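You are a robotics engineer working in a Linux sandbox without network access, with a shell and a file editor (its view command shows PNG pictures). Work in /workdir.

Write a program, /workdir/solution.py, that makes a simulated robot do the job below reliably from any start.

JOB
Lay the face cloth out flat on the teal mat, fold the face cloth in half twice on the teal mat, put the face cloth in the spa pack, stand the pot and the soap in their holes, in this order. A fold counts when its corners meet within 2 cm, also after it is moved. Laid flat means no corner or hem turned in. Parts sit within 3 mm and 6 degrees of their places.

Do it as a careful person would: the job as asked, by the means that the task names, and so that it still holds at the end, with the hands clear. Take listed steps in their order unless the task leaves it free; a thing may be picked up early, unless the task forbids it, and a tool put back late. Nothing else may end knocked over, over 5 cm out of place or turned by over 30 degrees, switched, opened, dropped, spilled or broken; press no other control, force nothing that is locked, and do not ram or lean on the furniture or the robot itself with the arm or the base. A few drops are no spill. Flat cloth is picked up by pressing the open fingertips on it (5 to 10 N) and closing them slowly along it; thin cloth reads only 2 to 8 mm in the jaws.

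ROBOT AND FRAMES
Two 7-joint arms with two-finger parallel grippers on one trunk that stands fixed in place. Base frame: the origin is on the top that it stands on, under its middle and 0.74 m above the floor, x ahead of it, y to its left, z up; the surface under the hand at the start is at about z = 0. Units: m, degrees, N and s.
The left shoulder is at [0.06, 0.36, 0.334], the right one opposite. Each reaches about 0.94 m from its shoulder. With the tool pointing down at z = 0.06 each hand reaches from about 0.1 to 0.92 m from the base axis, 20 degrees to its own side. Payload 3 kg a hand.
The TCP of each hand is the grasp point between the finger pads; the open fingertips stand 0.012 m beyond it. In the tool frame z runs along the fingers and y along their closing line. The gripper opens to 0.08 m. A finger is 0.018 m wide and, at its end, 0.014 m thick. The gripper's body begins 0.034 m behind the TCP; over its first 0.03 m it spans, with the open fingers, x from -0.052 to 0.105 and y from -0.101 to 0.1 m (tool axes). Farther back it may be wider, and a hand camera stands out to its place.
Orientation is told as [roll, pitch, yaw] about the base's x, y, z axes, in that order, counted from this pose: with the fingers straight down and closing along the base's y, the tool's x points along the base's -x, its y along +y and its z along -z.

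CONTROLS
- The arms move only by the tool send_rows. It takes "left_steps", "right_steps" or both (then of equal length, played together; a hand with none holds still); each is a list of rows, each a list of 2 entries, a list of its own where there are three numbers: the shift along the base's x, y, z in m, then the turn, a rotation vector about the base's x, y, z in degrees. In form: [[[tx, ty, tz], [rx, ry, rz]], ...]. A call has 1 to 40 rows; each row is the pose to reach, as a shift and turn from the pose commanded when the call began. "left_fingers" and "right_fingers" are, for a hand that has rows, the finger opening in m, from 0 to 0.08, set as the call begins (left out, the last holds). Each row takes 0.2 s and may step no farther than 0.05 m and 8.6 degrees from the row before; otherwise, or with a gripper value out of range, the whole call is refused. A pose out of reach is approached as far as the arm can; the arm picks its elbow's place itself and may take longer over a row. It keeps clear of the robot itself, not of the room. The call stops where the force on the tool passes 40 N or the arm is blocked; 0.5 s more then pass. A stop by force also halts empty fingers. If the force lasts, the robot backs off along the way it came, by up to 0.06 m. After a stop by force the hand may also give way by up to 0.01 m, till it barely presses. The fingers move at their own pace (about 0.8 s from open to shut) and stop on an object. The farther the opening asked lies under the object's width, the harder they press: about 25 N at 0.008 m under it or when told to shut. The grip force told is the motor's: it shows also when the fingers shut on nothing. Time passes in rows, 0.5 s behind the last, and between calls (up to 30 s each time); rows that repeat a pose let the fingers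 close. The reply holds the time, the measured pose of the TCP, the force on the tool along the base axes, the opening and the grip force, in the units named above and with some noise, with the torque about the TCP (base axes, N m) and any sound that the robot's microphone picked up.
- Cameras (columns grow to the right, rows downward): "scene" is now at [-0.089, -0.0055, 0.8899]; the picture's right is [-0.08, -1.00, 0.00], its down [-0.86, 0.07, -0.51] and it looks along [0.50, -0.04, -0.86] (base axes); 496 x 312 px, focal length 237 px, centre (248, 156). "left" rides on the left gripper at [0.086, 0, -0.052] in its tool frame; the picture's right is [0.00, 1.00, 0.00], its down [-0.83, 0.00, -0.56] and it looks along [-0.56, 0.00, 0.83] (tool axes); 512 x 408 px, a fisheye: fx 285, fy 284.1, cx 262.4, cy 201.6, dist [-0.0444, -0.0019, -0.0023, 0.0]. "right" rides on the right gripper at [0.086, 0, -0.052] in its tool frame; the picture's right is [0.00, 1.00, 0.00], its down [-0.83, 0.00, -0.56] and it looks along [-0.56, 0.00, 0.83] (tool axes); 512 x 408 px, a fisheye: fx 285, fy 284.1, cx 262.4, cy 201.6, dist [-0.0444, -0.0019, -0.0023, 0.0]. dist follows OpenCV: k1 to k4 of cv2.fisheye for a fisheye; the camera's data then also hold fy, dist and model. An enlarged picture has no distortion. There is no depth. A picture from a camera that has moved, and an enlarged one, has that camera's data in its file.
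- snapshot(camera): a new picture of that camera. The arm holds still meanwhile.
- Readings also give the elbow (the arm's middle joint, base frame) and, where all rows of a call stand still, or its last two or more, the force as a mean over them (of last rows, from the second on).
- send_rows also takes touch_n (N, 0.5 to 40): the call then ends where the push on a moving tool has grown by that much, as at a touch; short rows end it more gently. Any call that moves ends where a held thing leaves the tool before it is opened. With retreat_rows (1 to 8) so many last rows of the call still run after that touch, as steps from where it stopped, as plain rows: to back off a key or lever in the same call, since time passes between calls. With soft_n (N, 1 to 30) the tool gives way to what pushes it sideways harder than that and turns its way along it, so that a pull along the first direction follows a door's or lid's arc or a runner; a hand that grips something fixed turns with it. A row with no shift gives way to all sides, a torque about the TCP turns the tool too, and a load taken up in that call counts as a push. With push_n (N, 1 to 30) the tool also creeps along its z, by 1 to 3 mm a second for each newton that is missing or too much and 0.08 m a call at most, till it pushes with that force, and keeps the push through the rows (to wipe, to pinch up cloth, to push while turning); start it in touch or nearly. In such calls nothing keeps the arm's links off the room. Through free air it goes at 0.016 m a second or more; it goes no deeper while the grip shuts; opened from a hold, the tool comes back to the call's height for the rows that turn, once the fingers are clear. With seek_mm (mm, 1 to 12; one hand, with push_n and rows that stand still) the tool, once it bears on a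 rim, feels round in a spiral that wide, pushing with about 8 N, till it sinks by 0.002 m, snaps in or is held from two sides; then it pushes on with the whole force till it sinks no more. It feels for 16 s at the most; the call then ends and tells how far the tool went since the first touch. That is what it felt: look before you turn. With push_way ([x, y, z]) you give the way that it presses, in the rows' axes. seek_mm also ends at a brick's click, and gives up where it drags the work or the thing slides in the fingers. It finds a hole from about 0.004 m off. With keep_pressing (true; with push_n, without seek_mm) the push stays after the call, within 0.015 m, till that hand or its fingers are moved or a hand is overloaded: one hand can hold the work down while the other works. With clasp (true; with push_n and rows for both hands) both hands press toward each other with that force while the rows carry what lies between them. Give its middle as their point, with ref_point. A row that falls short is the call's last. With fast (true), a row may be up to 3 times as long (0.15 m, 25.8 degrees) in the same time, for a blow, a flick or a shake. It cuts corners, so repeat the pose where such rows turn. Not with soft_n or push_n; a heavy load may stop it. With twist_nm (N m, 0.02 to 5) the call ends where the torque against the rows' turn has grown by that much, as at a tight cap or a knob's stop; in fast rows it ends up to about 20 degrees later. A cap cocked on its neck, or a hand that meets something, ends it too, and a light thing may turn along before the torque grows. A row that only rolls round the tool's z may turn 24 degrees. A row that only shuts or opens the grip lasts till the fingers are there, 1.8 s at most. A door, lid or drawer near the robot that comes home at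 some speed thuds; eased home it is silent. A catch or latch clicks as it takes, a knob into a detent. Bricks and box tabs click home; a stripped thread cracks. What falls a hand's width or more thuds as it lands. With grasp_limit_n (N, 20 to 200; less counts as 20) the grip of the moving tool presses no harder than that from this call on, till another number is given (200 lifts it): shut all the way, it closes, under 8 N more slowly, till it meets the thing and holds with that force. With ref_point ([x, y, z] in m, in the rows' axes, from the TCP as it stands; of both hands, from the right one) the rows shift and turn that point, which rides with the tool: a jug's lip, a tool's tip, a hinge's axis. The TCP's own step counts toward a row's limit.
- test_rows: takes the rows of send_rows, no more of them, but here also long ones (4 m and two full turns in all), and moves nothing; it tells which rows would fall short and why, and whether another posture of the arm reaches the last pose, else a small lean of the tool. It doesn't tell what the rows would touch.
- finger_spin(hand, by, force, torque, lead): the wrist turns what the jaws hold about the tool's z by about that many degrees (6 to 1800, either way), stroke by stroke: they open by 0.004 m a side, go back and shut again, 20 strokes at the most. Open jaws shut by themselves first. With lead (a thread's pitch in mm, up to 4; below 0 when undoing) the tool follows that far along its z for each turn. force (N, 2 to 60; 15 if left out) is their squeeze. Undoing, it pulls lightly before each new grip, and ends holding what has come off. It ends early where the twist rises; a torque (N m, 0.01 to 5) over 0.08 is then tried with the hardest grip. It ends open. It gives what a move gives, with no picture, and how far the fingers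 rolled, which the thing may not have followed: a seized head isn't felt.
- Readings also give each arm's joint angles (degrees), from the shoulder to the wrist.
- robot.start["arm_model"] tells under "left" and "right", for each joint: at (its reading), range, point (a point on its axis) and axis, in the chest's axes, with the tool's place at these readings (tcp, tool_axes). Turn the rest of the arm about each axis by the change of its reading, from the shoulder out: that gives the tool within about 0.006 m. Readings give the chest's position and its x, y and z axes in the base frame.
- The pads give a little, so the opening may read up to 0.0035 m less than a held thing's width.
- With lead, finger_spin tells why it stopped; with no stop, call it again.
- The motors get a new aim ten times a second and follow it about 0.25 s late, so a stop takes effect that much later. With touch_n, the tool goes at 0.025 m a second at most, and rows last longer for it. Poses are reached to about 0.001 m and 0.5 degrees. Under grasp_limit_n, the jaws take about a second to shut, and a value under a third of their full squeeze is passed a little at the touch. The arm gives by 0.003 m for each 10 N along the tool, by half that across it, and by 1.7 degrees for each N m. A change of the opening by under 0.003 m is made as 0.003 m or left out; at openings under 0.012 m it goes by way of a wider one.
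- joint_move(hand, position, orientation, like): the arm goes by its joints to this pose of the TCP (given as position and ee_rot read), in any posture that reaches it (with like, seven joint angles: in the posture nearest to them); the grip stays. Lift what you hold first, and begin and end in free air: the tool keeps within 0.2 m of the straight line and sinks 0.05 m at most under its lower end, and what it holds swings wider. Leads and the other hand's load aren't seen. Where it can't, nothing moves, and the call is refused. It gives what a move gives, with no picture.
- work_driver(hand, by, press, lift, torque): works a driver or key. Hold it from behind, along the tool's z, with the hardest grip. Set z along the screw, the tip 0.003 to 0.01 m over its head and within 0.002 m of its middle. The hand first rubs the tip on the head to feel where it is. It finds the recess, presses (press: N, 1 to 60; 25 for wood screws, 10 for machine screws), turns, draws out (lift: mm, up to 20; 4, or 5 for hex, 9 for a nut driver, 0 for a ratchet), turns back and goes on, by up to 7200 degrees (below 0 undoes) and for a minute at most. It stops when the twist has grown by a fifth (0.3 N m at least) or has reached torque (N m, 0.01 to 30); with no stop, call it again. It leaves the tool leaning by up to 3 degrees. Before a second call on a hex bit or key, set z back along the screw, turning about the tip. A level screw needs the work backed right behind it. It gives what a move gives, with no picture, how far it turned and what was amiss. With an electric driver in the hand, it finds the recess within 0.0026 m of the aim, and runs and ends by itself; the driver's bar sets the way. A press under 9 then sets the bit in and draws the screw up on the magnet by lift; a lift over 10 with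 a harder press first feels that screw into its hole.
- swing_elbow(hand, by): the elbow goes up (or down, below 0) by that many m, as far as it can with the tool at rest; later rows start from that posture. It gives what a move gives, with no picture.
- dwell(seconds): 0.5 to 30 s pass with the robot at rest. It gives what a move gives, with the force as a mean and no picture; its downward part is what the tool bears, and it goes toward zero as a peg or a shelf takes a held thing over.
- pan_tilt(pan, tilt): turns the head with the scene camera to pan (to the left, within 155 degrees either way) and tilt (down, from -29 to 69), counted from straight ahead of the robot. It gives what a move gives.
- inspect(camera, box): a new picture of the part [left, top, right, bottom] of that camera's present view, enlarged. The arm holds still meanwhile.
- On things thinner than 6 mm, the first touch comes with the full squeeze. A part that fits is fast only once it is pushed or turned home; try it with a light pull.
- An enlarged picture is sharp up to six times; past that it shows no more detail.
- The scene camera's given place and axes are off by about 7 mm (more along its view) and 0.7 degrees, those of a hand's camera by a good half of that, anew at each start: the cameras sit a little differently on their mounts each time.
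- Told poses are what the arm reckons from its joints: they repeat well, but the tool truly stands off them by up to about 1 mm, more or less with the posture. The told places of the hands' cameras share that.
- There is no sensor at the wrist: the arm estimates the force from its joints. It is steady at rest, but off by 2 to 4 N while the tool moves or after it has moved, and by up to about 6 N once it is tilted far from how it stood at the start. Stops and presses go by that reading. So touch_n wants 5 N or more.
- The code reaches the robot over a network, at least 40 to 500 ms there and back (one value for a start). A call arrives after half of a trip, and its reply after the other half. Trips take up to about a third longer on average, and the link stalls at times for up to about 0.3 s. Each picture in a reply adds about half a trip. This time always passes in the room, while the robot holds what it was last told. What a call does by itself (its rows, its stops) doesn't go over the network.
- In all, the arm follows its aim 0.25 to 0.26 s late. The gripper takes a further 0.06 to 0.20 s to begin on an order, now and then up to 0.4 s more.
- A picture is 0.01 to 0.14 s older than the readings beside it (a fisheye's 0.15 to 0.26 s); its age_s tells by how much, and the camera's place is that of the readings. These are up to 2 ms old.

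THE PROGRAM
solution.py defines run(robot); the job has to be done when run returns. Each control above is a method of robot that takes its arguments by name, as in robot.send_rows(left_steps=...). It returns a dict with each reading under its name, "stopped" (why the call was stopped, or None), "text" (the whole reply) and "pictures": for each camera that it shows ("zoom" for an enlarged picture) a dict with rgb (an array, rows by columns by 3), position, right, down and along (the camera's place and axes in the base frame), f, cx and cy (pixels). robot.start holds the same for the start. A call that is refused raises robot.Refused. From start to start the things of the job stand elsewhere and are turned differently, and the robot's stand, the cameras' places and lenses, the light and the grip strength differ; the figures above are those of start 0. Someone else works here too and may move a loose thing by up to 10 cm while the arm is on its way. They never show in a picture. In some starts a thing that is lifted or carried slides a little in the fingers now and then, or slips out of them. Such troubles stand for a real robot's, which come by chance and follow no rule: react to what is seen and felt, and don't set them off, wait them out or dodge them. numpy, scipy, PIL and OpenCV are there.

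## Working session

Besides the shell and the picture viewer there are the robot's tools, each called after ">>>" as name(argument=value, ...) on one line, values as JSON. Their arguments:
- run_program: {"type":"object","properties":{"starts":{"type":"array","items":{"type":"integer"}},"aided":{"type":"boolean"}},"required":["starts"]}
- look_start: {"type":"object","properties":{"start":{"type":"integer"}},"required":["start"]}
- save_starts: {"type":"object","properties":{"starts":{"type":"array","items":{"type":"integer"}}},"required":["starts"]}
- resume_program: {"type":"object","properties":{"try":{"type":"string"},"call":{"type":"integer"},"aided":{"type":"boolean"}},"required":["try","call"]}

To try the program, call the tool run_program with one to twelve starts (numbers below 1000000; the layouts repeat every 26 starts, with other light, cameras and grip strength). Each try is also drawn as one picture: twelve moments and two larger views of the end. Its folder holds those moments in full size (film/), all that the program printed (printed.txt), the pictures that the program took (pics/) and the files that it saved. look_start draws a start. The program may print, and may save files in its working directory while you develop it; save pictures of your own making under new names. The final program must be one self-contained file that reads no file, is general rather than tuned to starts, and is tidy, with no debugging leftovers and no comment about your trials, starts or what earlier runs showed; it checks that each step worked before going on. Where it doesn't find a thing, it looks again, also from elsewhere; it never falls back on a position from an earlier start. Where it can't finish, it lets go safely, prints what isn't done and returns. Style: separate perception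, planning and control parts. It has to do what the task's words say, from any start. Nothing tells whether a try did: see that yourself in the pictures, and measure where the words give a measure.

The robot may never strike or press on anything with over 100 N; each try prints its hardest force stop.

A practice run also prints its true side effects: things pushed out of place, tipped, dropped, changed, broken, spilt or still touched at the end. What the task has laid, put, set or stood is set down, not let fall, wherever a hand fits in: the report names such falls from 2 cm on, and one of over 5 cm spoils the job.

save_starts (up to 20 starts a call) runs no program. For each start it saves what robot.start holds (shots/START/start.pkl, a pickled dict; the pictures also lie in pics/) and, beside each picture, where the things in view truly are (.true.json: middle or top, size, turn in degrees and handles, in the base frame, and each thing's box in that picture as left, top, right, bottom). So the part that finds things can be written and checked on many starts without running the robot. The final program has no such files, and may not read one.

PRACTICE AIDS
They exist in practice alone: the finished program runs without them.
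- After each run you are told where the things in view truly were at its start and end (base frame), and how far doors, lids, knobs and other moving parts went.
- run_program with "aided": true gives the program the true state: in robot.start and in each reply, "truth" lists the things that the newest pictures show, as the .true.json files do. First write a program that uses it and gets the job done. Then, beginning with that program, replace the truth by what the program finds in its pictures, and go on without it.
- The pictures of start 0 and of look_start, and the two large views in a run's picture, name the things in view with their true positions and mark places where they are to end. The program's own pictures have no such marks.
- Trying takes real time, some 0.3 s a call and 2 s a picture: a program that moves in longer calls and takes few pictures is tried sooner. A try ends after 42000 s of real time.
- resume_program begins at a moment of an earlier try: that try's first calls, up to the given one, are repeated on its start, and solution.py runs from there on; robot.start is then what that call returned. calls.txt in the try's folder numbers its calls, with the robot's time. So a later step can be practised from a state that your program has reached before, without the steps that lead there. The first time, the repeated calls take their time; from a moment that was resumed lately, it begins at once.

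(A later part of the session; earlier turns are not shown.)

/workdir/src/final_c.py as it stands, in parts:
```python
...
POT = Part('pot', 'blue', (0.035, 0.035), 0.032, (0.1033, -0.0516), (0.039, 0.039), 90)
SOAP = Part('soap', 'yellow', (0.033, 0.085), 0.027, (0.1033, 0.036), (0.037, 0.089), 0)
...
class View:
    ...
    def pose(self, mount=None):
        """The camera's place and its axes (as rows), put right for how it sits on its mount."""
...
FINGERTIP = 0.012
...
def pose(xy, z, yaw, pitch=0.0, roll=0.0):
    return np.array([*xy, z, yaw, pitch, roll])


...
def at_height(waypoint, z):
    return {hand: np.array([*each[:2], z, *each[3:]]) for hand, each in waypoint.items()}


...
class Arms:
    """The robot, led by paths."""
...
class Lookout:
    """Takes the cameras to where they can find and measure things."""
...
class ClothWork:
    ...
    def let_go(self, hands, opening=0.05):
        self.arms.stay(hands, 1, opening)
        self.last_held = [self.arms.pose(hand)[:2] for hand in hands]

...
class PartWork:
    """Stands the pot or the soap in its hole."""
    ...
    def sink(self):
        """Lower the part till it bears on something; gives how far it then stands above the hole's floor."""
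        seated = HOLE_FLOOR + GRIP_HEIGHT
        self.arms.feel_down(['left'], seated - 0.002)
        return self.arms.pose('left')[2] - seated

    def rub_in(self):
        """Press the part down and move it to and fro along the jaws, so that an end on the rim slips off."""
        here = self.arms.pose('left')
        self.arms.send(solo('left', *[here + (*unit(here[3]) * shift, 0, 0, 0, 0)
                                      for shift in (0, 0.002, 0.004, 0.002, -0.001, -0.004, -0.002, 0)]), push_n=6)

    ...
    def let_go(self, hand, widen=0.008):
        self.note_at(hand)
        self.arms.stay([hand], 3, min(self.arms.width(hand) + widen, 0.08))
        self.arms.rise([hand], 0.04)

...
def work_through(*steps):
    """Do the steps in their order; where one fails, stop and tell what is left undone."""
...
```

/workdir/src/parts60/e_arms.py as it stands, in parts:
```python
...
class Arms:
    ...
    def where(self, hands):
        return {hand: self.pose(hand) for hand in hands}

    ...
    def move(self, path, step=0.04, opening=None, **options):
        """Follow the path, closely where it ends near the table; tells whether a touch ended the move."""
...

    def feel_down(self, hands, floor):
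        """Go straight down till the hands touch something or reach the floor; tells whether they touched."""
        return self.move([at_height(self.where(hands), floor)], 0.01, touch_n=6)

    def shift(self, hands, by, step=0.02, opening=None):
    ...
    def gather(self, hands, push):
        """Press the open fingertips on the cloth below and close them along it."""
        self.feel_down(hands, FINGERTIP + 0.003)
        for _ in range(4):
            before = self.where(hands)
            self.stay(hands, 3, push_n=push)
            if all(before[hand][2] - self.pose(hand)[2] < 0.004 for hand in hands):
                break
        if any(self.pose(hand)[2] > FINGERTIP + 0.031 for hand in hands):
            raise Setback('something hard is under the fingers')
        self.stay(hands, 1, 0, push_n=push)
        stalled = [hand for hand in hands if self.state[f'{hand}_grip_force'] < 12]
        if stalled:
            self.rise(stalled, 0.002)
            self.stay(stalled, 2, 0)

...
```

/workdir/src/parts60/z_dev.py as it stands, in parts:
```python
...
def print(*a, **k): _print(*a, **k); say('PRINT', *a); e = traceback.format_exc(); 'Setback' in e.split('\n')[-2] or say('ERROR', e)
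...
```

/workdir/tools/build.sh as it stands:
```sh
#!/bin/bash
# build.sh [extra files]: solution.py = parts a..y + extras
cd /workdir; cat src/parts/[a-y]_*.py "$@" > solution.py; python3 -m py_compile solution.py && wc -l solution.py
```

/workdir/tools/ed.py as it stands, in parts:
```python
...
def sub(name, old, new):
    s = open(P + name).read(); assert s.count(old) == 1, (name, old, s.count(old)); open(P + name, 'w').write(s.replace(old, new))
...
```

```bash
cd /workdir; for f in $(grep -l "TXT.*passed its limit" runs/0[345]*/log.txt); do for n in $(grep -n "TXT.*passed its limit" $f | cut -d: -f1); do echo "--- $f"; sed -n "$((n-3)),$((n+2))p" $f | cut -c1-135; done; done | head -120
cat > src/x62.py <<'EOF'


def run(robot):
    arms = Arms(robot)
    arms.shut['left'] = True
    plain = arms.call
    def call(control, **arguments):
        reply = plain(control, **arguments)
        print(control, {k: v for k, v in arguments.items() if 'steps' not in k}, len(arguments.get('left_steps', [])), np.round(arms.pose('left'), 4).tolist(), reply.get('left_contact_force'), reply.get('stopped'), [l for l in reply['text'].split('\n') if 'so far' in l])
        return reply
    arms.call = call
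    work = PartWork(arms, Lookout(arms), SOAP)
    proud = work.sink()
    if proud > 0.003:
        work.rub_in()
        proud = work.sink()
    work.let_go('left')
EOF
tools/build.sh src/x62.py
```

```text
--- runs/037_start187/log.txt
 343  674.9 held [-1.  1.] tcp [504.3, 281.4, 73.7, -98.8] TRUE [505, 282] 87.0 tilt 0 foot 0.046
 345  678.6 felt False 35.2 torque [0.21, 0.12, 0.11]
 347  681.5 >> is_seated
 352  689.4    TXT send_rows stopped in row 3 (left hand): the force on the tool passed its limit at 40 N (the readings are from after 
 352  689.4 felt True 52.1 torque [0.17, -0.1, -0.03]
 353  690.6 RES seated pot True TRUE [502, 282] 87.0 tilt 0 foot 0.008 [-0.8 -1. ]
--- runs/038_start211/log.txt
 366  724.4    TXT send_rows the left tool went since the first touch: [-0.001, -0.0008, -0.0138]
 366  724.4    TXT send_rows stopped in row 3 (left hand): it sank and bears again, or is held from two sides; the commanded pose is no
 367  725.5 felt False 35.1 torque [0.06, 0.27, 0.0]
 368  726.7    TXT send_rows stopped in row 1 (left hand): the force on the tool passed its limit at 40 N (the readings are from after 
 368  726.7 SETBACK stopped in row 1 (left hand): the force on the tool passed its limit at 40 N (the readings are from after the stop)
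 371  730.7 pack [578.8, 341.6] 87.5 z0.0 TRUE [579, 343] 87.0 tilt 0 foot 0.0
--- runs/038_start213/log.txt
 420  683.3 held [-1.   0.8] tcp [503.9, 281.6, 73.9, -98.8] TRUE [504, 281] 87.0 tilt 1 foot 0.047
 422  686.3 felt True 35.1 torque [-0.05, -0.2, 0.1]
 424  688.6 >> is_seated
 429  694.6    TXT send_rows stopped in row 3 (left hand): the force on the tool passed its limit at 40 N (the readings are from after 
 429  694.6 felt True 52.2 torque [0.11, 0.06, -0.06]
 430  696.3 RES seated pot True TRUE [504, 282] 88.0 tilt 0 foot 0.008 [-1. -0.]
--- runs/045_start238/log.txt
 528  896.1 felt False 27.4 torque [-0.05, 0.03, 0.11]
 531  899.5 held [-0.6  1.9] tcp [377.7, 376.0, 27.4, 2.4] TRUE [378, 377] -88.0 tilt 0 foot 0.0
 531  899.5 >> insert
 532  900.9    TXT send_rows stopped in row 1 (left hand): the force on the tool passed its limit at 40 N (the readings are from after 
 532  900.9 SETBACK stopped in row 1 (left hand): the force on the tool passed its limit at 40 N (the readings are from after the stop)
 532  900.9 >> set_on_mat
--- runs/045_start313/log.txt
 461  765.0 >> insert
 462  770.1 carried l w33.8 g18
 464  771.2 held [-1.1  1.3] tcp [619.3, 449.4, 73.0, -90.0] TRUE [619, 449] 88.0 tilt 0 foot 0.046
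 466  774.3    TXT send_rows stopped in row 3 (left hand): the force on the tool passed its limit at 40 N (the readings are from after 
 466  774.3 felt True 35.2 torque [-0.07, -0.05, 0.04]
 468  776.7 >> is_seated
--- runs/047_start243/log.txt
 111  187.2 >> insert
 112  194.2 carried l w33.5 g21
 114  195.5 held [-2.3  0.9] tcp [621.4, 447.7, 72.9, -86.7] TRUE [622, 447] -70.0 tilt 1 foot 0.046
 116  199.8    TXT send_rows stopped in row 3 (left hand): the force on the tool passed its limit at 40 N (the readings are from after 
 116  199.8 felt True 35.1 torque [0.25, -0.05, 0.02]
 116  199.8 left at [623, 447, 35] [-86.   0.   0.] w33.5
--- runs/047_start270/log.txt
 284  478.6 RES lie soap [404, 79, 22] tilt 104 lean 55 TRUE ([403, 80, 17], 90, [0.0, 0.033])
 284  478.6 >> stand_up
 285  478.6 righting left [425, 64, 26] yaw 145 open 43.2 wanted 90 pitch 88
 287  492.6    TXT send_rows stopped in row 4 (left hand): the force on the tool passed its limit at 40 N (the readings are from after 
 289  499.9 grasped [424, 65, 36] w30.7
 289  499.9 >> set_on_mat
--- runs/048_start235/log.txt
 148  231.2 RES lie soap [533, 452, 28] tilt 33 lean -91 TRUE ([534, 451, 28], 28, [0.008, 0.047])
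 148  231.2 righting None
 148  231.2 >> nudge
 150  243.0    TXT send_rows stopped in row 4 (left hand): the force on the tool passed its limit at 40 N (the readings are from after 
 152  247.8 left at [533, 461, 100] [-91.  -0.   0.] w0.0
 152  247.8 RES nudged
--- runs/048_start241/log.txt
 103  135.1 felt False 34.9 torque [0.3, -0.02, 0.25]
 103  135.1 left at [541, 434, 35] [ 1. -0. -0.] w32.8
 105  137.4 >> is_seated
 110  143.8    TXT send_rows stopped in row 3 (left hand): the force on the tool passed its limit at 40 N (the readings are from after 
 110  143.8 felt True 47.2 torque [-0.01, 0.01, 0.2]
 111  144.7 RES seated soap True TRUE [542, 435] 91.0 tilt 0 foot 0.008 [ 0.3 -0.8]
--- runs/048_start245/log.txt
 167  214.6 soap [565.5, 196.1] -85.9 z0.0 TRUE [567, 197] 94.0 tilt 0 foot 0.0
 170  216.9 hole [576.2, 383.0] 274.3 z0.0  TRUE [578, 383] -86.0 tilt 0 foot 0.0
 171  216.9 >> pick
 178  224.2    TXT send_rows stopped in row 4 (left hand): the force on the tool passed its limit at 40 N (the readings are from after 
 178  224.2 felt True 30.7 torque [-0.18, 0.06, 0.0]
 179  226.3 grasped [566, 197, 30] w32.7
--- runs/050_start236/log.txt
  85  114.6 >> insert
  86  118.6 carried l w32.6 g17
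  88  119.7 held [2.3 0.8] tcp [601.4, 356.3, 73.2, 9.5] TRUE [602, 356] -81.0 tilt 0 foot 0.046
  90  122.9    TXT send_rows stopped in row 3 (left hand): the force on the tool passed its limit at 40 N (the readings are from after 
  90  122.9 felt True 35.0 torque [-0.11, -0.23, -0.05]
  90  122.9 left at [602, 356, 35] [9. 0. 0.] w32.6
--- runs/050_start264/log.txt
   0    0.0 >> survey
  13   11.3 mat [499.1, -9.9] -0.3 z0.0 {'name': 'teal mat', 'top': [0.5, -0.01, 0.0], 'size': [0.39, 0.39], 'yaw': 90.0}
  21   26.1 soap [377.8, 373.9] -87.5 z0.0 TRUE [379, 374] -87.0 tilt 0 foot 0.0
  24   33.2    TXT send_rows stopped in row 11 (left hand): the force on the tool passed its limit at 40 N (the readings are from after
  24   33.2 SETBACK stopped in row 11 (left hand): the force on the tool passed its limit at 40 N (the readings are from after the stop
  24   33.2 ERROR Traceback (most recent call last):
--- runs/050_start270/log.txt
 130  222.4 RES lie soap [534, 448, 28] tilt 34 lean -92 TRUE ([535, 447, 28], 28, [0.008, 0.047])
 131  222.4 righting left [534, 443, 32] yaw 177 open 50.9 wanted 1 pitch 1
 131  222.4 >> stand_up
 133  237.9    TXT send_rows stopped in row 4 (left hand): the force on the tool passed its limit at 40 N (the readings are from after 
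 135  240.9 grasped [535, 443, 37] w38.9
 135  240.9 >> set_on_mat
--- runs/051_start234/log.txt
   0    0.0 >> survey
  13   13.3 mat [500.3, -109.6] 0.1 z0.0 {'name': 'teal mat', 'top': [0.5, -0.11, 0.0], 'size': [0.39, 0.39], 'yaw': 90.0}
  21   28.8 soap [374.7, 302.5] 14.5 z0.0 TRUE [375, 302] 14.0 tilt 0 foot 0.0
  23   32.6    TXT send_rows stopped in row 4 (left hand): the force on the tool passed its limit at 40 N (the readings are from after 
  25   39.3 RES dragged to [230, 360] [229, 360, 80]
  32   49.4 pack [579.1, 243.9] 85.5 z0.0 TRUE [579, 244] 85.0 tilt 0 foot 0.0
--- runs/051_start238/log.txt
  85  119.3 >> insert
  86  122.9 carried l w32.5 g21
  88  124.1 held [-1.   1.8] tcp [542.9, 449.0, 73.7, -1.2] TRUE [544, 449] -92.0 tilt 0 foot 0.047
  90  126.9    TXT send_rows stopped in row 3 (left hand): the force on the tool passed its limit at 40 N (the readings are from after 
  90  126.9 felt True 51.6 torque [-0.02, 0.28, 0.0]
  91  132.9    TXT send_rows the left tool went since the first touch: [-0.0011, -0.0016, -0.0078]
--- runs/051_start238/log.txt
  94  137.5 felt True 35.7 torque [-0.12, 0.05, -0.01]
  94  137.5 left at [545, 447, 36] [-2. -1. -1.] w32.5
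  96  140.7 >> is_seated
 101  147.5    TXT send_rows stopped in row 3 (left hand): the force on the tool passed its limit at 40 N (the readings are from after 
 101  147.5 felt True 47.4 torque [0.02, 0.12, -0.05]
 102  148.6 RES seated soap True TRUE [546, 447] -92.0 tilt 0 foot 0.008 [-0.9 -1.2]
2095 solution.py
```

>>> resume_program(try="060_start2022", call=222)

```text
start 2022: the program ran to its end; ended at 471 s after 5 calls; force stops 0; side effects: none; picture: runs/062_start2022/film.png
truly, at the start (base frame, m): face cloth middle [0.385, -0.28, 0.018], its own corners [[0.287, -0.368, 0.016], [0.476, -0.368, 0.007], [0.485, -0.216, 0.007], [0.286, -0.19, 0.011]], 40% lying open; teal mat top [0.5, -0.01, 0.0], turned 90.0 degrees; spa pack top [0.581, 0.305, 0.004], turned 87.0 degrees; spa pack middle [0.583, 0.343, 0.018], turned 87.0 degrees; night cream pot middle [0.387, 0.276, 0.016], turned 91.0 degrees; boxed soap middle [0.393, 0.361, 0.014], turned -7.0 degrees; face cloth tray middle [0.386, -0.279, 0.02], turned 90.0 degrees
truly, at the end (base frame, m): face cloth middle [0.574, 0.303, 0.019], its own corners [[0.623, 0.392, 0.008], [0.633, 0.387, 0.019], [0.618, 0.391, 0.022], [0.631, 0.376, 0.007]], 26% lying open; teal mat top [0.5, -0.01, 0.0], turned 90.0 degrees; spa pack top [0.578, 0.307, 0.004], turned 86.0 degrees; spa pack middle [0.58, 0.345, 0.018], turned 86.0 degrees; night cream pot middle [0.64, 0.444, 0.024], turned 91.0 degrees; boxed soap middle [0.552, 0.449, 0.022], turned -94.0 degrees; face cloth tray middle [0.388, -0.291, 0.02], turned 91.0 degrees
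send_rows {'touch_n': 6} 1 [0.5526, 0.4474, 0.042, -3.9, 3.4, -0.5] [0.1, 0.2, 1.0] stopped in row 1 (left hand): the force on the tool changed by as much as was asked; the commanded pose now lies on the row's line, as far along as the tool got []
send_rows {'push_n': 6} 8 [0.5523, 0.4479, 0.0402, -3.9, 3.0, -0.4] [-1.1, 2.8, 3.8] None []
send_rows {'touch_n': 6} 1 [0.5527, 0.4479, 0.0347, -3.9, 3.3, -0.4] [1.5, 1.4, 0.8] stopped in row 1 (left hand): the force on the tool changed by as much as was asked; the commanded pose now lies on the row's line, as far along as the tool got []
send_rows {'left_fingers': 0.0406} 3 [0.5528, 0.4478, 0.0347, -3.9, 3.3, -0.4] [1.9, 0.9, 0.0] None []
send_rows {} 2 [0.552, 0.4476, 0.0745, -3.9, 3.3, -0.4] [0.9, 0.8, -1.1] None []
```

```bash
cd /workdir; cp src/final_c.py solution.py; md5sum solution.py
```

```text
d4525fd0505d032218fb835e9b8a4497  solution.py
```

```bash
cd /workdir; PYTHONPATH=tools python3 - <<'EOF'
from ed import *
sub('e_arms.py', '''    def feel_down(self, hands, floor):
        """Go straight down till the hands touch something or reach the floor; tells whether they touched."""
        return self.move([at_height(self.where(hands), floor)], 0.01, touch_n=6)
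''', '''    def feel_down(self, hands, floor, step=0.003):
        """Go straight down till the hands touch something or reach the floor; tells whether they touched."""
        return self.move([at_height(self.where(hands), floor)], step, touch_n=6)
''')
sub('e_arms.py', '''        self.feel_down(hands, FINGERTIP + 0.003)
''', '''        self.feel_down(hands, FINGERTIP + 0.003, 0.01)
''')
EOF
grep -n "feel_down" src/parts/*.py | cut -c1-170; ls src/x*.py | tail -20; sed -n 70,140p src/parts/z_dev.py | cut -c1-200
```

```text
src/parts/e_arms.py:134:    def feel_down(self, hands, floor, step=0.003):
src/parts/e_arms.py:146:        self.feel_down(hands, FINGERTIP + 0.003, 0.01)
src/parts/f_job.py:43:            if not self.arms.feel_down(['left'], path[0]['left'][2]):
src/parts/f_job.py:350:        arms.feel_down([hand], frame.z + GRIP_HEIGHT)
src/parts/f_job.py:359:        self.arms.feel_down(['left'], seated - 0.002)
src/parts/f_job.py:408:                arms.feel_down([hand], grip_height(arms.pose(hand)[4]) - 0.005)
src/parts/f_job.py:416:        if arms.feel_down([hand], righting.grip[2]):
src/parts/f_job.py:429:        if arms.feel_down(['left'], path[0][2] - 0.015):
src/parts/f_job.py:444:        touched = arms.feel_down(['left'], top - 0.004)
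src/parts/z_dev.py:84:wrap(Arms, 'feel_down', lambda s, r, hands, floor: DEV['tag'] in ('insert', 'is_seated', 'pick') and say('felt', r, round(s.pose(hands[0])[2] * 1000
src/x32.py
src/x33.py
src/x35.py
src/x36.py
src/x38.py
src/x45.py
src/x46.py
src/x47.py
src/x48.py
src/x49.py
src/x50.py
src/x53.py
src/x58.py
src/x59.py
src/x62.py
src/xcommon.py
src/xp.py
src/xprobe.py
src/xr.py
src/xt.py
    if true('face cloth'): log_strip('final', s.frame, DEV['side'])
def after_pinch(self, r, grip, *a, **k):
    say('pinch', *['%s %s w%.1f g%.0f' % (h[0], mm(self.pose(h)[:3]), self.width(h) * 1000, self.state[h + '_grip_force']) for h in grip])
wrap(Lookout, 'survey', lambda s, r: say('mat', fr(s.mat), true('teal mat', 'top')), True)
wrap(Lookout, 'pack', lambda s, r: say('pack', fr(r), tr('spa pack')))
wrap(Lookout, 'hole', lambda s, r, p, part: say('hole', fr(r), 'same' if r is p else '', tr('spa pack')))
wrap(Lookout, 'tray', lambda s, r: say('tray', fr(r[0]), bool(r[1]), tr('face cloth tray')))
wrap(Lookout, 'part', lambda s, r, p: say(p.name, fr(r), tr(FULL[p.name])))
wrap(Lookout, 'held', lambda s, r, h, p: say('held', None if r is None else np.round(r * 1000, 1), 'tcp', np.round(s.arms.pose(h)[:4] * [1000, 1000, 1000, 1], 1).tolist(), tr(FULL[p.name])))
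def after_corners(self, r, stack, side):
    hands = {"left": side}
    DEV.setdefault('notes', []).append(dict(n=DEV['n'], kind='corners', count=4, centre=stack.frame.centre, yaw=stack.frame.yaw, top=stack.top, hands=dict(hands), tips={h: stack.frame.world(stack.tip(
wrap(Lookout, 'corners', after_corners)
wrap(Lookout, 'cloth', after_cloth); wrap(Lookout, 'square', after_square); wrap(Lookout, 'strip', after_strip); wrap(Arms, 'pinch', after_pinch)
wrap(Arms, 'feel_down', lambda s, r, hands, floor: DEV['tag'] in ('insert', 'is_seated', 'pick') and say('felt', r, round(s.pose(hands[0])[2] * 1000, 1), 'torque', s.state[hands[0] + '_torque']))
wrap(Arms, 'gather', lambda s, r, hands, p: say('gather', *['%s %s w%.1f g%.0f' % (h[0], mm(s.pose(h)[:3]), s.width(h) * 1000, s.state[h + '_grip_force']) for h in hands]))
wrap(Arms, 'carry', lambda s, r, path, *a: say('carried', *['%s w%.1f g%.0f' % (h[0], s.width(h) * 1000, s.state[h + '_grip_force']) for h in path[0]]))
for _n in ('lay_from_tray', 'lay_again', 'draw_out', 'drape', 'restore_tray'): wrap(ClothWork, _n, None, True)
wrap(ClothWork, 'stretch', lambda s, r, w: say('stretched', mm(r)))
wrap(ClothWork, 'flatten', lambda s, r, *a: say('RES flat', cloth_truth()))
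_order = folding_order
def folding_order(outline, corners):
    frame, side = _order(outline, corners); DEV['side'] = side; way = int(np.sign(frame.axes[0][0]))
    if true('face cloth'):
        name, best = note_class(way); DEV['layers'] = DEV['order'][::side]; say('CLASS', name, 'side', side, 'way', way, 'layers', DEV['layers'], 'warp', mm(warp(outline, corners)))
    return frame, side
for _n in ('fold_once', 'fold_twice', 'smooth', 'stow'): wrap(ClothWork, _n, None, True)
wrap(ClothWork, 'check_stowed', lambda s, r, *a: say('RES ACCEPTED', tr('spa pack')))
for _n in ('gap_on_mat', 'gap_in_pack'): wrap(Corners, _n, lambda s, r: say('GAP %.1f' % (r * 1000), 'heights', sorted(round(float(k[2]) * 1000, 1) for k in s.standing_out)))
wrap(PartWork, 'set_on_mat', None, True); wrap(PartWork, 'rub_in', lambda s, r: say('rubbed')); wrap(Arms, 'unwind', None, True); wrap(PartWork, 'pick', None, True); wrap(PartWork, 'insert', None, Tru
def after_seated(s, r):
    t, p = true(FULL[s.part.name]), true('spa pack')
    say('RES seated', s.part.name, r, tr(FULL[s.part.name]), t and p and np.round((Frame(np.array(p['centre'][:2]), p['yaw']).local(t['centre'][:2]) - s.part.hole) * 1000, 1)); dump()
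wrap(PartWork, 'is_seated', after_seated, True)


# ---- experiment helpers ----
def own():
    t = true('face cloth')
    if not t: raise Setback('no truth')
    return np.array(t['own_corners'])
def offsets(frame, side):
    q = own()[DEV['layers']]; d = (q[:, :2] - q[1, :2]) @ frame.axes.T * (1, -side)
    return q, d, max(length(a - b) for a in d for b in d)
def log_square(tag, frame, side):
    q, d, S = offsets(frame, side)
    say('LAY %-7s top %2d at %s x %s u %s z %s S %d' % (tag, true('face cloth')['top_z'] * 1000, mm(frame.local(q[1, :2]) * (1, -side)), mm(d[:, 0]), mm(d[:, 1]), mm(q[:, 2]), round(S * 1000)))
    return S
def log_strip(tag, frame, side):
    br, tr, tl, bl = own()[DEV['order']][:, :2]; M = frame.axes; e = {1: M @ (bl - tl), -1: M @ (br - tr)}
    say('STR %-22s %s top %2d side %d bottom %s moving %s still %s' % (tag, ''.join(map(str, DEV['order'])), true('face cloth')['top_z'] * 1000, side, mm(frame.local((bl + br) / 2) * (1, side)), mm(e[
    return e[side] * (1, side), e[-side] * (1, side)
def note_class(way):
    c = own(); d = (c[:, :2] - c[:, :2].mean(0)) * way; f = lambda a, b: int(np.argmax(d @ (a, b)))
    order = DEV['order'] = [f(-1, -1), f(1, -1), f(1, 1), f(-1, 1)]; name = ''.join(map(str, order))
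    return name, (1 if name in ('1230', '3012', '3210', '1032') else -1)
_run = run
def run(robot):
    t0 = time.time()
    try: _run(robot)
    except Exception: say('ERROR', traceback.format_exc()); raise
    finally:
        say('END real %d s' % (time.time() - t0))
        if DEV['arms']: dump()
def after_lie(s, L, part):
    t = true(FULL[part.name]); say('RES lie', part.name, mm(L.middle), 'tilt %.0f lean %.0f' % (L.tilt, heading(L.axes[2])), 'TRUE', t and (mm(t['centre']), t['tilt'], t['foot_top_z'])); dump()
wrap(Lookout, 'lie', after_lie)
wrap(PartWork, 'choose_righting', lambda s, r, lie: say('righting', None) if r is None else say('righting', r[0], mm(r[1].grip[:3]), 'yaw %.0f open %.1f wanted %.0f pitch %.0f' % (r[1].grip[3], r[1].o
wrap(PartWork, 'grasp', lambda s, r, h, *a: say('grasped', mm(s.arms.pose(h)[:3]), 'w%.1f' % (s.arms.width(h) * 1000)))
wrap(PartWork, 'stand_up', lambda s, r, h, g: r or say('RES no bite', mm(s.arms.pose(h)[:3])), True); wrap(PartWork, 'nudge', lambda s, r, L: say('RES nudged'), True)
wrap(PartWork, 'note_at', lambda s, r, h: say('left at', mm(s.arms.pose(h)[:3]), np.round(s.arms.pose(h)[3:]), 'w%.1f' % (s.arms.width(h) * 1000)))
```

```bash
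cd /workdir; sed -i "s/lambda s, r, hands, floor: DEV/lambda s, r, hands, floor, *a: DEV/" src/parts/z_dev.py; cat > src/x63.py <<'EOF'


def _run(robot):
    arms = Arms(robot)
    lookout = Lookout(arms)
    work_through(('find the mat', lookout.survey),
                 ('stand the pot in its hole', PartWork(arms, lookout, POT).carry_out),
                 ('stand the soap in its hole', PartWork(arms, lookout, SOAP).carry_out))
    work_through(('take the hands clear', arms.park))
EOF
tools/build.sh src/parts/z_dev.py src/x63.py
```

```text
2227 solution.py
```

>>> run_program(starts=[2005,2007,2014,2022,2020,238,241,187,213,243,236,211], aided=true)

```text
start 2005: the program ran to its end; ended at 131 s after 96 calls; force stops 0; side effects: none; picture: runs/063_start2005/film.png
truly, at the start (base frame, m): face cloth middle [0.413, -0.248, 0.018], its own corners [[0.392, -0.378, 0.016], [0.54, -0.259, 0.007], [0.452, -0.136, 0.007], [0.28, -0.239, 0.011]], 40% lying open; teal mat top [0.5, -0.01, 0.0], turned 90.0 degrees; spa pack top [0.577, 0.305, 0.004], turned 87.0 degrees; spa pack middle [0.579, 0.343, 0.018], turned 87.0 degrees; night cream pot middle [0.401, 0.279, 0.016], turned 80.0 degrees; boxed soap middle [0.37, 0.351, 0.014], turned 114.0 degrees; face cloth tray middle [0.413, -0.246, 0.02], turned 129.0 degrees
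truly, at the end (base frame, m): face cloth middle [0.413, -0.248, 0.018], its own corners [[0.392, -0.378, 0.016], [0.54, -0.259, 0.007], [0.452, -0.136, 0.007], [0.28, -0.239, 0.011]], 40% lying open; teal mat top [0.5, -0.01, 0.0], turned 90.0 degrees; spa pack top [0.577, 0.305, 0.004], turned 87.0 degrees; spa pack middle [0.579, 0.343, 0.018], turned 87.0 degrees; night cream pot middle [0.636, 0.444, 0.024], turned 80.0 degrees; boxed soap middle [0.549, 0.448, 0.022], turned 87.0 degrees; face cloth tray middle [0.413, -0.246, 0.02], turned 129.0 degrees

start 2007: the program ran to its end; ended at 126 s after 96 calls; force stops 0; side effects: none; picture: runs/063_start2007/film.png
truly, at the start (base frame, m): face cloth middle [0.379, -0.3, 0.018], its own corners [[0.293, -0.4, 0.016], [0.481, -0.376, 0.007], [0.471, -0.225, 0.007], [0.27, -0.223, 0.011]], 39% lying open; teal mat top [0.5, -0.01, 0.0], turned 90.0 degrees; spa pack top [0.577, 0.413, 0.004], turned -99.0 degrees; spa pack middle [0.571, 0.375, 0.018], turned -99.0 degrees; night cream pot middle [0.387, 0.277, 0.016], turned 86.0 degrees; boxed soap middle [0.338, 0.359, 0.014], turned -166.0 degrees; face cloth tray middle [0.38, -0.299, 0.02], turned 97.0 degrees
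truly, at the end (base frame, m): face cloth middle [0.379, -0.3, 0.018], its own corners [[0.293, -0.4, 0.016], [0.481, -0.376, 0.007], [0.471, -0.225, 0.007], [0.27, -0.223, 0.011]], 39% lying open; teal mat top [0.5, -0.01, 0.0], turned 90.0 degrees; spa pack top [0.577, 0.413, 0.004], turned -99.0 degrees; spa pack middle [0.571, 0.375, 0.018], turned -99.0 degrees; night cream pot middle [0.504, 0.281, 0.024], turned 86.0 degrees; boxed soap middle [0.59, 0.268, 0.022], turned -99.0 degrees; face cloth tray middle [0.38, -0.299, 0.02], turned 97.0 degrees

start 2014: the program ran to its end; ended at 123 s after 96 calls; force stops 0; side effects: none; picture: runs/063_start2014/film.png
truly, at the start (base frame, m): face cloth middle [0.36, -0.246, 0.018], its own corners [[0.232, -0.279, 0.016], [0.4, -0.366, 0.007], [0.478, -0.236, 0.007], [0.314, -0.12, 0.011]], 40% lying open; teal mat top [0.5, -0.01, 0.0], turned 90.0 degrees; spa pack top [0.584, 0.301, 0.004], turned 94.0 degrees; spa pack middle [0.581, 0.339, 0.018], turned 94.0 degrees; night cream pot middle [0.381, 0.289, 0.016], turned 117.0 degrees; boxed soap middle [0.33, 0.363, 0.014], turned 68.0 degrees; face cloth tray middle [0.361, -0.245, 0.02], turned 63.0 degrees
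truly, at the end (base frame, m): face cloth middle [0.36, -0.246, 0.018], its own corners [[0.232, -0.279, 0.016], [0.4, -0.366, 0.007], [0.478, -0.236, 0.007], [0.314, -0.12, 0.011]], 40% lying open; teal mat top [0.5, -0.01, 0.0], turned 90.0 degrees; spa pack top [0.584, 0.301, 0.004], turned 94.0 degrees; spa pack middle [0.582, 0.339, 0.018], turned 94.0 degrees; night cream pot middle [0.627, 0.445, 0.024], turned 117.0 degrees; boxed soap middle [0.539, 0.439, 0.022], turned 94.0 degrees; face cloth tray middle [0.361, -0.245, 0.02], turned 63.0 degrees

start 2022: the program ran to its end; ended at 395 s after 211 calls; force stops 0; side effects: none; picture: runs/063_start2022/film.png
truly, at the start (base frame, m): face cloth middle [0.385, -0.28, 0.018], its own corners [[0.287, -0.368, 0.016], [0.476, -0.368, 0.007], [0.485, -0.216, 0.007], [0.286, -0.19, 0.011]], 40% lying open; teal mat top [0.5, -0.01, 0.0], turned 90.0 degrees; spa pack top [0.581, 0.305, 0.004], turned 87.0 degrees; spa pack middle [0.583, 0.343, 0.018], turned 87.0 degrees; night cream pot middle [0.387, 0.276, 0.016], turned 91.0 degrees; boxed soap middle [0.393, 0.361, 0.014], turned -7.0 degrees; face cloth tray middle [0.386, -0.279, 0.02], turned 90.0 degrees
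truly, at the end (base frame, m): face cloth middle [0.385, -0.28, 0.018], its own corners [[0.287, -0.368, 0.016], [0.476, -0.368, 0.007], [0.485, -0.216, 0.007], [0.286, -0.19, 0.011]], 40% lying open; teal mat top [0.5, -0.01, 0.0], turned 90.0 degrees; spa pack top [0.58, 0.305, 0.004], turned 87.0 degrees; spa pack middle [0.582, 0.343, 0.018], turned 87.0 degrees; night cream pot middle [0.641, 0.444, 0.024], turned -159.0 degrees; boxed soap middle [0.553, 0.448, 0.022], turned -93.0 degrees; face cloth tray middle [0.386, -0.279, 0.02], turned 90.0 degrees

start 2020: the program ran to its end; ended at 165 s after 98 calls; force stops 0; side effects: none; picture: runs/063_start2020/film.png
truly, at the start (base frame, m): face cloth middle [0.426, -0.279, 0.018], its own corners [[0.404, -0.409, 0.016], [0.552, -0.291, 0.007], [0.465, -0.167, 0.007], [0.293, -0.269, 0.011]], 40% lying open; teal mat top [0.5, -0.01, 0.0], turned 90.0 degrees; spa pack top [0.546, 0.298, 0.004], turned 88.0 degrees; spa pack middle [0.547, 0.336, 0.018], turned 88.0 degrees; night cream pot middle [0.392, 0.299, 0.016], turned 101.0 degrees; boxed soap middle [0.379, 0.405, 0.014], turned 146.0 degrees; face cloth tray middle [0.426, -0.277, 0.02], turned 129.0 degrees
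truly, at the end (base frame, m): face cloth middle [0.426, -0.279, 0.018], its own corners [[0.404, -0.409, 0.016], [0.552, -0.291, 0.007], [0.465, -0.167, 0.007], [0.293, -0.269, 0.011]], 40% lying open; teal mat top [0.5, -0.01, 0.0], turned 90.0 degrees; spa pack top [0.549, 0.297, 0.004], turned 88.0 degrees; spa pack middle [0.55, 0.335, 0.018], turned 88.0 degrees; night cream pot middle [0.606, 0.437, 0.024], turned -29.0 degrees; boxed soap middle [0.518, 0.439, 0.022], turned 88.0 degrees; face cloth tray middle [0.426, -0.277, 0.02], turned 129.0 degrees

start 238: the program ran to its end; ended at 192 s after 144 calls; force stops 0; side effects: none; picture: runs/063_start238/film.png
truly, at the start (base frame, m): face cloth middle [0.322, -0.268, 0.018], its own corners [[0.191, -0.284, 0.016], [0.346, -0.393, 0.007], [0.441, -0.274, 0.007], [0.294, -0.137, 0.011]], 40% lying open; teal mat top [0.5, -0.01, 0.0], turned 90.0 degrees; spa pack top [0.575, 0.305, 0.004], turned 89.0 degrees; spa pack middle [0.576, 0.343, 0.018], turned 89.0 degrees; night cream pot middle [0.41, 0.259, 0.016], turned 104.0 degrees; boxed soap middle [0.379, 0.374, 0.014], turned -87.0 degrees; face cloth tray middle [0.324, -0.268, 0.02], turned 55.0 degrees
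truly, at the end (base frame, m): face cloth middle [0.322, -0.268, 0.018], its own corners [[0.191, -0.284, 0.016], [0.346, -0.393, 0.007], [0.441, -0.274, 0.007], [0.294, -0.137, 0.011]], 40% lying open; teal mat top [0.5, -0.01, 0.0], turned 90.0 degrees; spa pack top [0.579, 0.307, 0.004], turned 89.0 degrees; spa pack middle [0.579, 0.345, 0.018], turned 89.0 degrees; night cream pot middle [0.634, 0.446, 0.024], turned 103.0 degrees; boxed soap middle [0.547, 0.448, 0.022], turned -91.0 degrees; face cloth tray middle [0.324, -0.268, 0.02], turned 55.0 degrees

start 241: the program ran to its end; ended at 117 s after 96 calls; force stops 0; side effects: none; picture: runs/063_start241/film.png
truly, at the start (base frame, m): face cloth middle [0.47, -0.232, 0.018], its own corners [[0.422, -0.355, 0.016], [0.591, -0.27, 0.007], [0.53, -0.131, 0.007], [0.341, -0.196, 0.011]], 40% lying open; teal mat top [0.5, -0.01, 0.0], turned 90.0 degrees; spa pack top [0.579, 0.299, 0.004], turned 91.0 degrees; spa pack middle [0.578, 0.337, 0.018], turned 91.0 degrees; night cream pot middle [0.414, 0.274, 0.016], turned 92.0 degrees; boxed soap middle [0.361, 0.355, 0.014], turned 111.0 degrees; face cloth tray middle [0.47, -0.231, 0.02], turned 117.0 degrees
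truly, at the end (base frame, m): face cloth middle [0.47, -0.232, 0.018], its own corners [[0.422, -0.355, 0.016], [0.591, -0.27, 0.007], [0.53, -0.131, 0.007], [0.341, -0.196, 0.011]], 40% lying open; teal mat top [0.5, -0.01, 0.0], turned 90.0 degrees; spa pack top [0.579, 0.299, 0.004], turned 91.0 degrees; spa pack middle [0.578, 0.337, 0.018], turned 91.0 degrees; night cream pot middle [0.628, 0.44, 0.024], turned 92.0 degrees; boxed soap middle [0.541, 0.44, 0.022], turned 91.0 degrees; face cloth tray middle [0.47, -0.231, 0.02], turned 117.0 degrees

start 187: the program ran to its end; ended at 175 s after 98 calls; force stops 0; side effects: none; picture: runs/063_start187/film.png
truly, at the start (base frame, m): face cloth middle [0.379, -0.3, 0.018], its own corners [[0.293, -0.4, 0.016], [0.481, -0.376, 0.007], [0.471, -0.225, 0.007], [0.27, -0.223, 0.011]], 39% lying open; teal mat top [0.5, -0.01, 0.0], turned 90.0 degrees; spa pack top [0.577, 0.413, 0.004], turned -99.0 degrees; spa pack middle [0.571, 0.375, 0.018], turned -99.0 degrees; night cream pot middle [0.387, 0.277, 0.016], turned 86.0 degrees; boxed soap middle [0.338, 0.359, 0.014], turned -166.0 degrees; face cloth tray middle [0.38, -0.299, 0.02], turned 97.0 degrees
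truly, at the end (base frame, m): face cloth middle [0.379, -0.3, 0.018], its own corners [[0.293, -0.4, 0.016], [0.481, -0.376, 0.007], [0.471, -0.225, 0.007], [0.27, -0.223, 0.011]], 39% lying open; teal mat top [0.5, -0.01, 0.0], turned 90.0 degrees; spa pack top [0.581, 0.405, 0.004], turned -101.0 degrees; spa pack middle [0.574, 0.367, 0.018], turned -101.0 degrees; night cream pot middle [0.503, 0.277, 0.024], turned 91.0 degrees; boxed soap middle [0.589, 0.259, 0.022], turned -101.0 degrees; face cloth tray middle [0.38, -0.299, 0.02], turned 97.0 degrees

start 213: the program ran to its end; ended at 123 s after 96 calls; force stops 0; side effects: none; picture: runs/063_start213/film.png
truly, at the start (base frame, m): face cloth middle [0.379, -0.3, 0.018], its own corners [[0.293, -0.4, 0.016], [0.481, -0.376, 0.007], [0.471, -0.225, 0.007], [0.27, -0.223, 0.011]], 39% lying open; teal mat top [0.5, -0.01, 0.0], turned 90.0 degrees; spa pack top [0.577, 0.413, 0.004], turned -99.0 degrees; spa pack middle [0.571, 0.375, 0.018], turned -99.0 degrees; night cream pot middle [0.387, 0.277, 0.016], turned 86.0 degrees; boxed soap middle [0.338, 0.359, 0.014], turned -166.0 degrees; face cloth tray middle [0.38, -0.299, 0.02], turned 97.0 degrees
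truly, at the end (base frame, m): face cloth middle [0.379, -0.3, 0.018], its own corners [[0.293, -0.4, 0.016], [0.481, -0.376, 0.007], [0.471, -0.225, 0.007], [0.27, -0.223, 0.011]], 39% lying open; teal mat top [0.5, -0.01, 0.0], turned 90.0 degrees; spa pack top [0.577, 0.412, 0.004], turned -99.0 degrees; spa pack middle [0.572, 0.375, 0.018], turned -99.0 degrees; night cream pot middle [0.504, 0.281, 0.024], turned 86.0 degrees; boxed soap middle [0.59, 0.268, 0.022], turned -99.0 degrees; face cloth tray middle [0.38, -0.299, 0.02], turned 97.0 degrees

start 243: the program ran to its end; ended at 279 s after 168 calls; force stops 0; side effects: none; picture: runs/063_start243/film.png
truly, at the start (base frame, m): face cloth middle [0.339, -0.248, 0.018], its own corners [[0.259, -0.352, 0.016], [0.445, -0.317, 0.007], [0.426, -0.167, 0.007], [0.226, -0.177, 0.011]], 40% lying open; teal mat top [0.5, -0.01, 0.0], turned 90.0 degrees; spa pack top [0.577, 0.302, 0.004], turned 93.0 degrees; spa pack middle [0.575, 0.34, 0.018], turned 93.0 degrees; night cream pot middle [0.405, 0.259, 0.016], turned 93.0 degrees; boxed soap middle [0.331, 0.392, 0.014], turned -48.0 degrees; face cloth tray middle [0.34, -0.246, 0.02], turned 101.0 degrees
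truly, at the end (base frame, m): face cloth middle [0.339, -0.248, 0.018], its own corners [[0.259, -0.352, 0.016], [0.445, -0.317, 0.007], [0.426, -0.167, 0.007], [0.226, -0.177, 0.011]], 40% lying open; teal mat top [0.5, -0.01, 0.0], turned 90.0 degrees; spa pack top [0.577, 0.302, 0.004], turned 93.0 degrees; spa pack middle [0.575, 0.34, 0.018], turned 93.0 degrees; night cream pot middle [0.621, 0.446, 0.024], turned -68.0 degrees; boxed soap middle [0.535, 0.441, 0.022], turned -87.0 degrees; face cloth tray middle [0.34, -0.246, 0.02], turned 101.0 degrees

start 236: the program ran to its end; ended at 136 s after 98 calls; force stops 0; side effects: none; picture: runs/063_start236/film.png
truly, at the start (base frame, m): face cloth middle [0.415, -0.277, 0.018], its own corners [[0.288, -0.312, 0.016], [0.457, -0.396, 0.007], [0.533, -0.265, 0.007], [0.367, -0.152, 0.011]], 40% lying open; teal mat top [0.5, -0.06, 0.0], turned 90.0 degrees; spa pack top [0.544, 0.489, 0.004], turned -81.0 degrees; spa pack middle [0.551, 0.452, 0.018], turned -81.0 degrees; night cream pot middle [0.418, 0.243, 0.016], turned 101.0 degrees; boxed soap middle [0.347, 0.32, 0.014], turned -52.0 degrees; face cloth tray middle [0.416, -0.276, 0.02], turned 64.0 degrees
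truly, at the end (base frame, m): face cloth middle [0.415, -0.277, 0.018], its own corners [[0.288, -0.312, 0.016], [0.457, -0.396, 0.007], [0.533, -0.265, 0.007], [0.367, -0.152, 0.011]], 40% lying open; teal mat top [0.5, -0.06, 0.0], turned 90.0 degrees; spa pack top [0.545, 0.488, 0.004], turned -80.0 degrees; spa pack middle [0.551, 0.45, 0.018], turned -80.0 degrees; night cream pot middle [0.518, 0.341, 0.024], turned 102.0 degrees; boxed soap middle [0.602, 0.355, 0.022], turned -80.0 degrees; face cloth tray middle [0.416, -0.276, 0.02], turned 64.0 degrees

start 211: the program ran to its end; ended at 181 s after 103 calls; force stops 0; side effects: none; picture: runs/063_start211/film.png
truly, at the start (base frame, m): face cloth middle [0.413, -0.248, 0.018], its own corners [[0.392, -0.378, 0.016], [0.54, -0.259, 0.007], [0.452, -0.136, 0.007], [0.28, -0.239, 0.011]], 40% lying open; teal mat top [0.5, -0.01, 0.0], turned 90.0 degrees; spa pack top [0.577, 0.305, 0.004], turned 87.0 degrees; spa pack middle [0.579, 0.343, 0.018], turned 87.0 degrees; night cream pot middle [0.401, 0.279, 0.016], turned 80.0 degrees; boxed soap middle [0.37, 0.351, 0.014], turned 114.0 degrees; face cloth tray middle [0.413, -0.246, 0.02], turned 129.0 degrees
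truly, at the end (base frame, m): face cloth middle [0.413, -0.248, 0.018], its own corners [[0.392, -0.378, 0.016], [0.54, -0.259, 0.007], [0.452, -0.136, 0.007], [0.28, -0.239, 0.011]], 40% lying open; teal mat top [0.5, -0.01, 0.0], turned 90.0 degrees; spa pack top [0.578, 0.301, 0.004], turned 88.0 degrees; spa pack middle [0.579, 0.339, 0.018], turned 88.0 degrees; night cream pot middle [0.635, 0.441, 0.024], turned 81.0 degrees; boxed soap middle [0.547, 0.443, 0.022], turned 88.0 degrees; face cloth tray middle [0.413, -0.246, 0.02], turned 129.0 degrees
```

```bash
cd /workdir; cp src/final_c.py solution.py; for d in runs/063_start*; do echo "== $d"; grep -h "felt\|RES\|SETBACK\|passed its\|rubbed\|ERROR\|PRINT\|first touch" $d/log.txt | sed 's/ torque.*//; s/^ *[0-9]* *[0-9.]* *//' | cut -c1-90 | tr '\n' '|'; echo; done
```

```text
== runs/063_start187
felt False 27.5|felt True 47.5|TXT send_rows the left tool went since the first touch: [-0.0023, -0.0045, -0.0012]|felt False 33.9|felt True 52.3|RES seated pot True TRUE [503, 277] 91.0 tilt 0 foot 0.008 [-1.4 -0.9]|felt False 27.1|felt False 35.0|felt True 47.0|RES seated soap True TRUE [589, 259] -101.0 tilt 0 foot 0.008 [-0.1 -0.7]|
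== runs/063_start2005
felt False 26.5|felt False 34.9|felt True 52.7|RES seated pot True TRUE [636, 444] 80.0 tilt 0 foot 0.008 [ 0.5 -0. ]|felt False 27.9|felt True 35.9|felt True 47.5|RES seated soap True TRUE [549, 448] 87.0 tilt 0 foot 0.008 [-0.  -0.5]|
== runs/063_start2007
felt False 28.2|felt True 36.2|felt True 53.0|RES seated pot True TRUE [504, 281] 86.0 tilt 0 foot 0.008 [0.  0.1]|felt False 27.5|felt True 35.4|felt True 46.8|RES seated soap True TRUE [590, 268] -99.0 tilt 0 foot 0.008 [-0.6 -0.5]|
== runs/063_start2014
felt False 27.6|felt False 35.8|felt True 52.6|RES seated pot True TRUE [626, 444] 117.0 tilt 0 foot 0.008 [-1.7 -0.6]|felt False 27.2|felt True 35.5|felt True 47.4|RES seated soap True TRUE [539, 439] 94.0 tilt 0 foot 0.008 [-0.6 -1.1]|
== runs/063_start2020
felt False 27.6|felt True 35.5|felt True 52.6|RES seated pot True TRUE [604, 438] -29.0 tilt 0 foot 0.008 [ 0.6 -1.8]|felt False 27.7|felt True 49.4|TXT send_rows the left tool went since the first touch: [-0.0009, -0.0011, -0.0131]|felt False 35.1|felt True 47.4|RES seated soap True TRUE [518, 439] 88.0 tilt 0 foot 0.008 [-0.5 -0.4]|
== runs/063_start2022
felt False 27.9|SETBACK stopped in row 13 (left hand): the held thing left the tool; the commanded pose is|RES lie pot [427, 526, 20] tilt 26 lean 43 TRUE ([431, 529, 16], 0, [0.0, 0.032])|RES lie pot [404, 83, 20] tilt 3 lean -155 TRUE ([404, 82, 16], 0, [0.0, 0.032])|felt False 27.8|felt False 35.6|felt True 52.1|RES seated pot True TRUE [642, 443] -159.0 tilt 0 foot 0.008 [-0.3 -2.1]|felt False 27.5|SETBACK stopped in row 4 (left hand): the held thing left the tool; the commanded pose is |RES lie soap [391, 364, 16] tilt 5 lean 18 TRUE ([391, 363, 14], 0, [0.0, 0.027])|felt False 27.8|felt True 47.2|TXT send_rows the left tool went since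 the first touch: [0.0022, 0.0006, -0.0117]|felt False 34.6|felt True 47.0|RES seated soap True TRUE [553, 448] -93.0 tilt 0 foot 0.008 [ 0.  -1.5]|
== runs/063_start211
felt False 27.7|felt False 35.6|felt True 52.0|RES seated pot True TRUE [636, 444] 80.0 tilt 0 foot 0.008 [ 0.5 -0. ]|felt False 27.0|felt True 48.7|TXT send_rows the left tool went since the first touch: [0.0004, -0.0055, 0.0]|felt True 34.9|felt True 47.1|RES seated soap True TRUE [547, 443] 88.0 tilt 0 foot 0.008 [-0.5 -0.4]|
== runs/063_start213
felt False 27.8|felt False 35.6|felt True 52.0|RES seated pot True TRUE [504, 281] 86.0 tilt 0 foot 0.008 [0.  0.1]|felt False 27.4|felt False 35.5|felt True 47.1|RES seated soap True TRUE [590, 268] -99.0 tilt 0 foot 0.008 [-0.4 -1.5]|
== runs/063_start236
felt False 27.2|felt True 35.8|felt True 52.2|RES seated pot True TRUE [517, 342] 101.0 tilt 0 foot 0.008 [0.  0.8]|felt False 27.1|felt True 47.3|TXT send_rows the left tool went since the first touch: [-0.0015, -0.0018, -0.008]|felt False 34.6|felt True 47.0|RES seated soap True TRUE [602, 355] -80.0 tilt 0 foot 0.008 [-0.9 -2.3]|
== runs/063_start238
felt False 27.0|felt True 34.9|felt True 52.2|RES seated pot True TRUE [632, 444] 103.0 tilt 0 foot 0.008 [-1.3 -2.6]|felt False 27.2|SETBACK stopped in row 7 (left hand): the held thing left the tool; the commanded pose is |RES lie soap [412, 443, 14] tilt 6 lean -40 TRUE ([413, 442, 14], 0, [0.0, 0.027])|felt False 27.9|felt True 53.2|TXT send_rows the left tool went since the first touch: [-0.0026, -0.0004, -0.0076]|felt True 45.6|rubbed|felt True 44.3|felt True 47.1|RES seated soap True TRUE [546, 447] -91.0 tilt 0 foot 0.008 [-0.9 -1.2]|
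== runs/063_start241
felt False 27.6|felt True 35.7|felt True 52.3|RES seated pot True TRUE [628, 440] 92.0 tilt 0 foot 0.008 [-1.2 -0.2]|felt False 27.4|felt True 35.4|felt True 47.3|RES seated soap True TRUE [542, 440] 91.0 tilt 0 foot 0.008 [ 0.3 -1.8]|
== runs/063_start243
felt False 27.7|SETBACK stopped in row 6 (left hand): the held thing left the tool; the commanded pose is |RES lie pot [395, 289, 19] tilt 25 lean 5 TRUE ([401, 288, 16], 0, [0.0, 0.032])|RES lie pot [401, 83, 19] tilt 1 lean 165 TRUE ([402, 82, 16], 0, [0.0, 0.032])|felt False 28.0|felt True 36.0|felt True 52.3|RES seated pot True TRUE [621, 446] -68.0 tilt 0 foot 0.008 [0.1 0.1]|felt False 27.8|felt True 35.4|felt True 47.2|RES seated soap True TRUE [535, 441] -87.0 tilt 0 foot 0.008 [-0.3 -1.3]|
```

```bash
cd /workdir; tools/build.sh; cp solution.py src/final_d.py; rm -rf src/parts64; cp -r src/parts src/parts64; md5sum solution.py; diff src/final_c.py solution.py; grep -n "open(\|truth\|DEV\|pickle" solution.py
```

```text
2078 solution.py
4b0a26d46bc1c3395989d35a9731c71b  solution.py
1326c1326
<     def feel_down(self, hands, floor):
---
>     def feel_down(self, hands, floor, step=0.003):
1328c1328
<         return self.move([at_height(self.where(hands), floor)], 0.01, touch_n=6)
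---
>         return self.move([at_height(self.where(hands), floor)], step, touch_n=6)
1338c1338
<         self.feel_down(hands, FINGERTIP + 0.003)
---
>         self.feel_down(hands, FINGERTIP + 0.003, 0.01)
```

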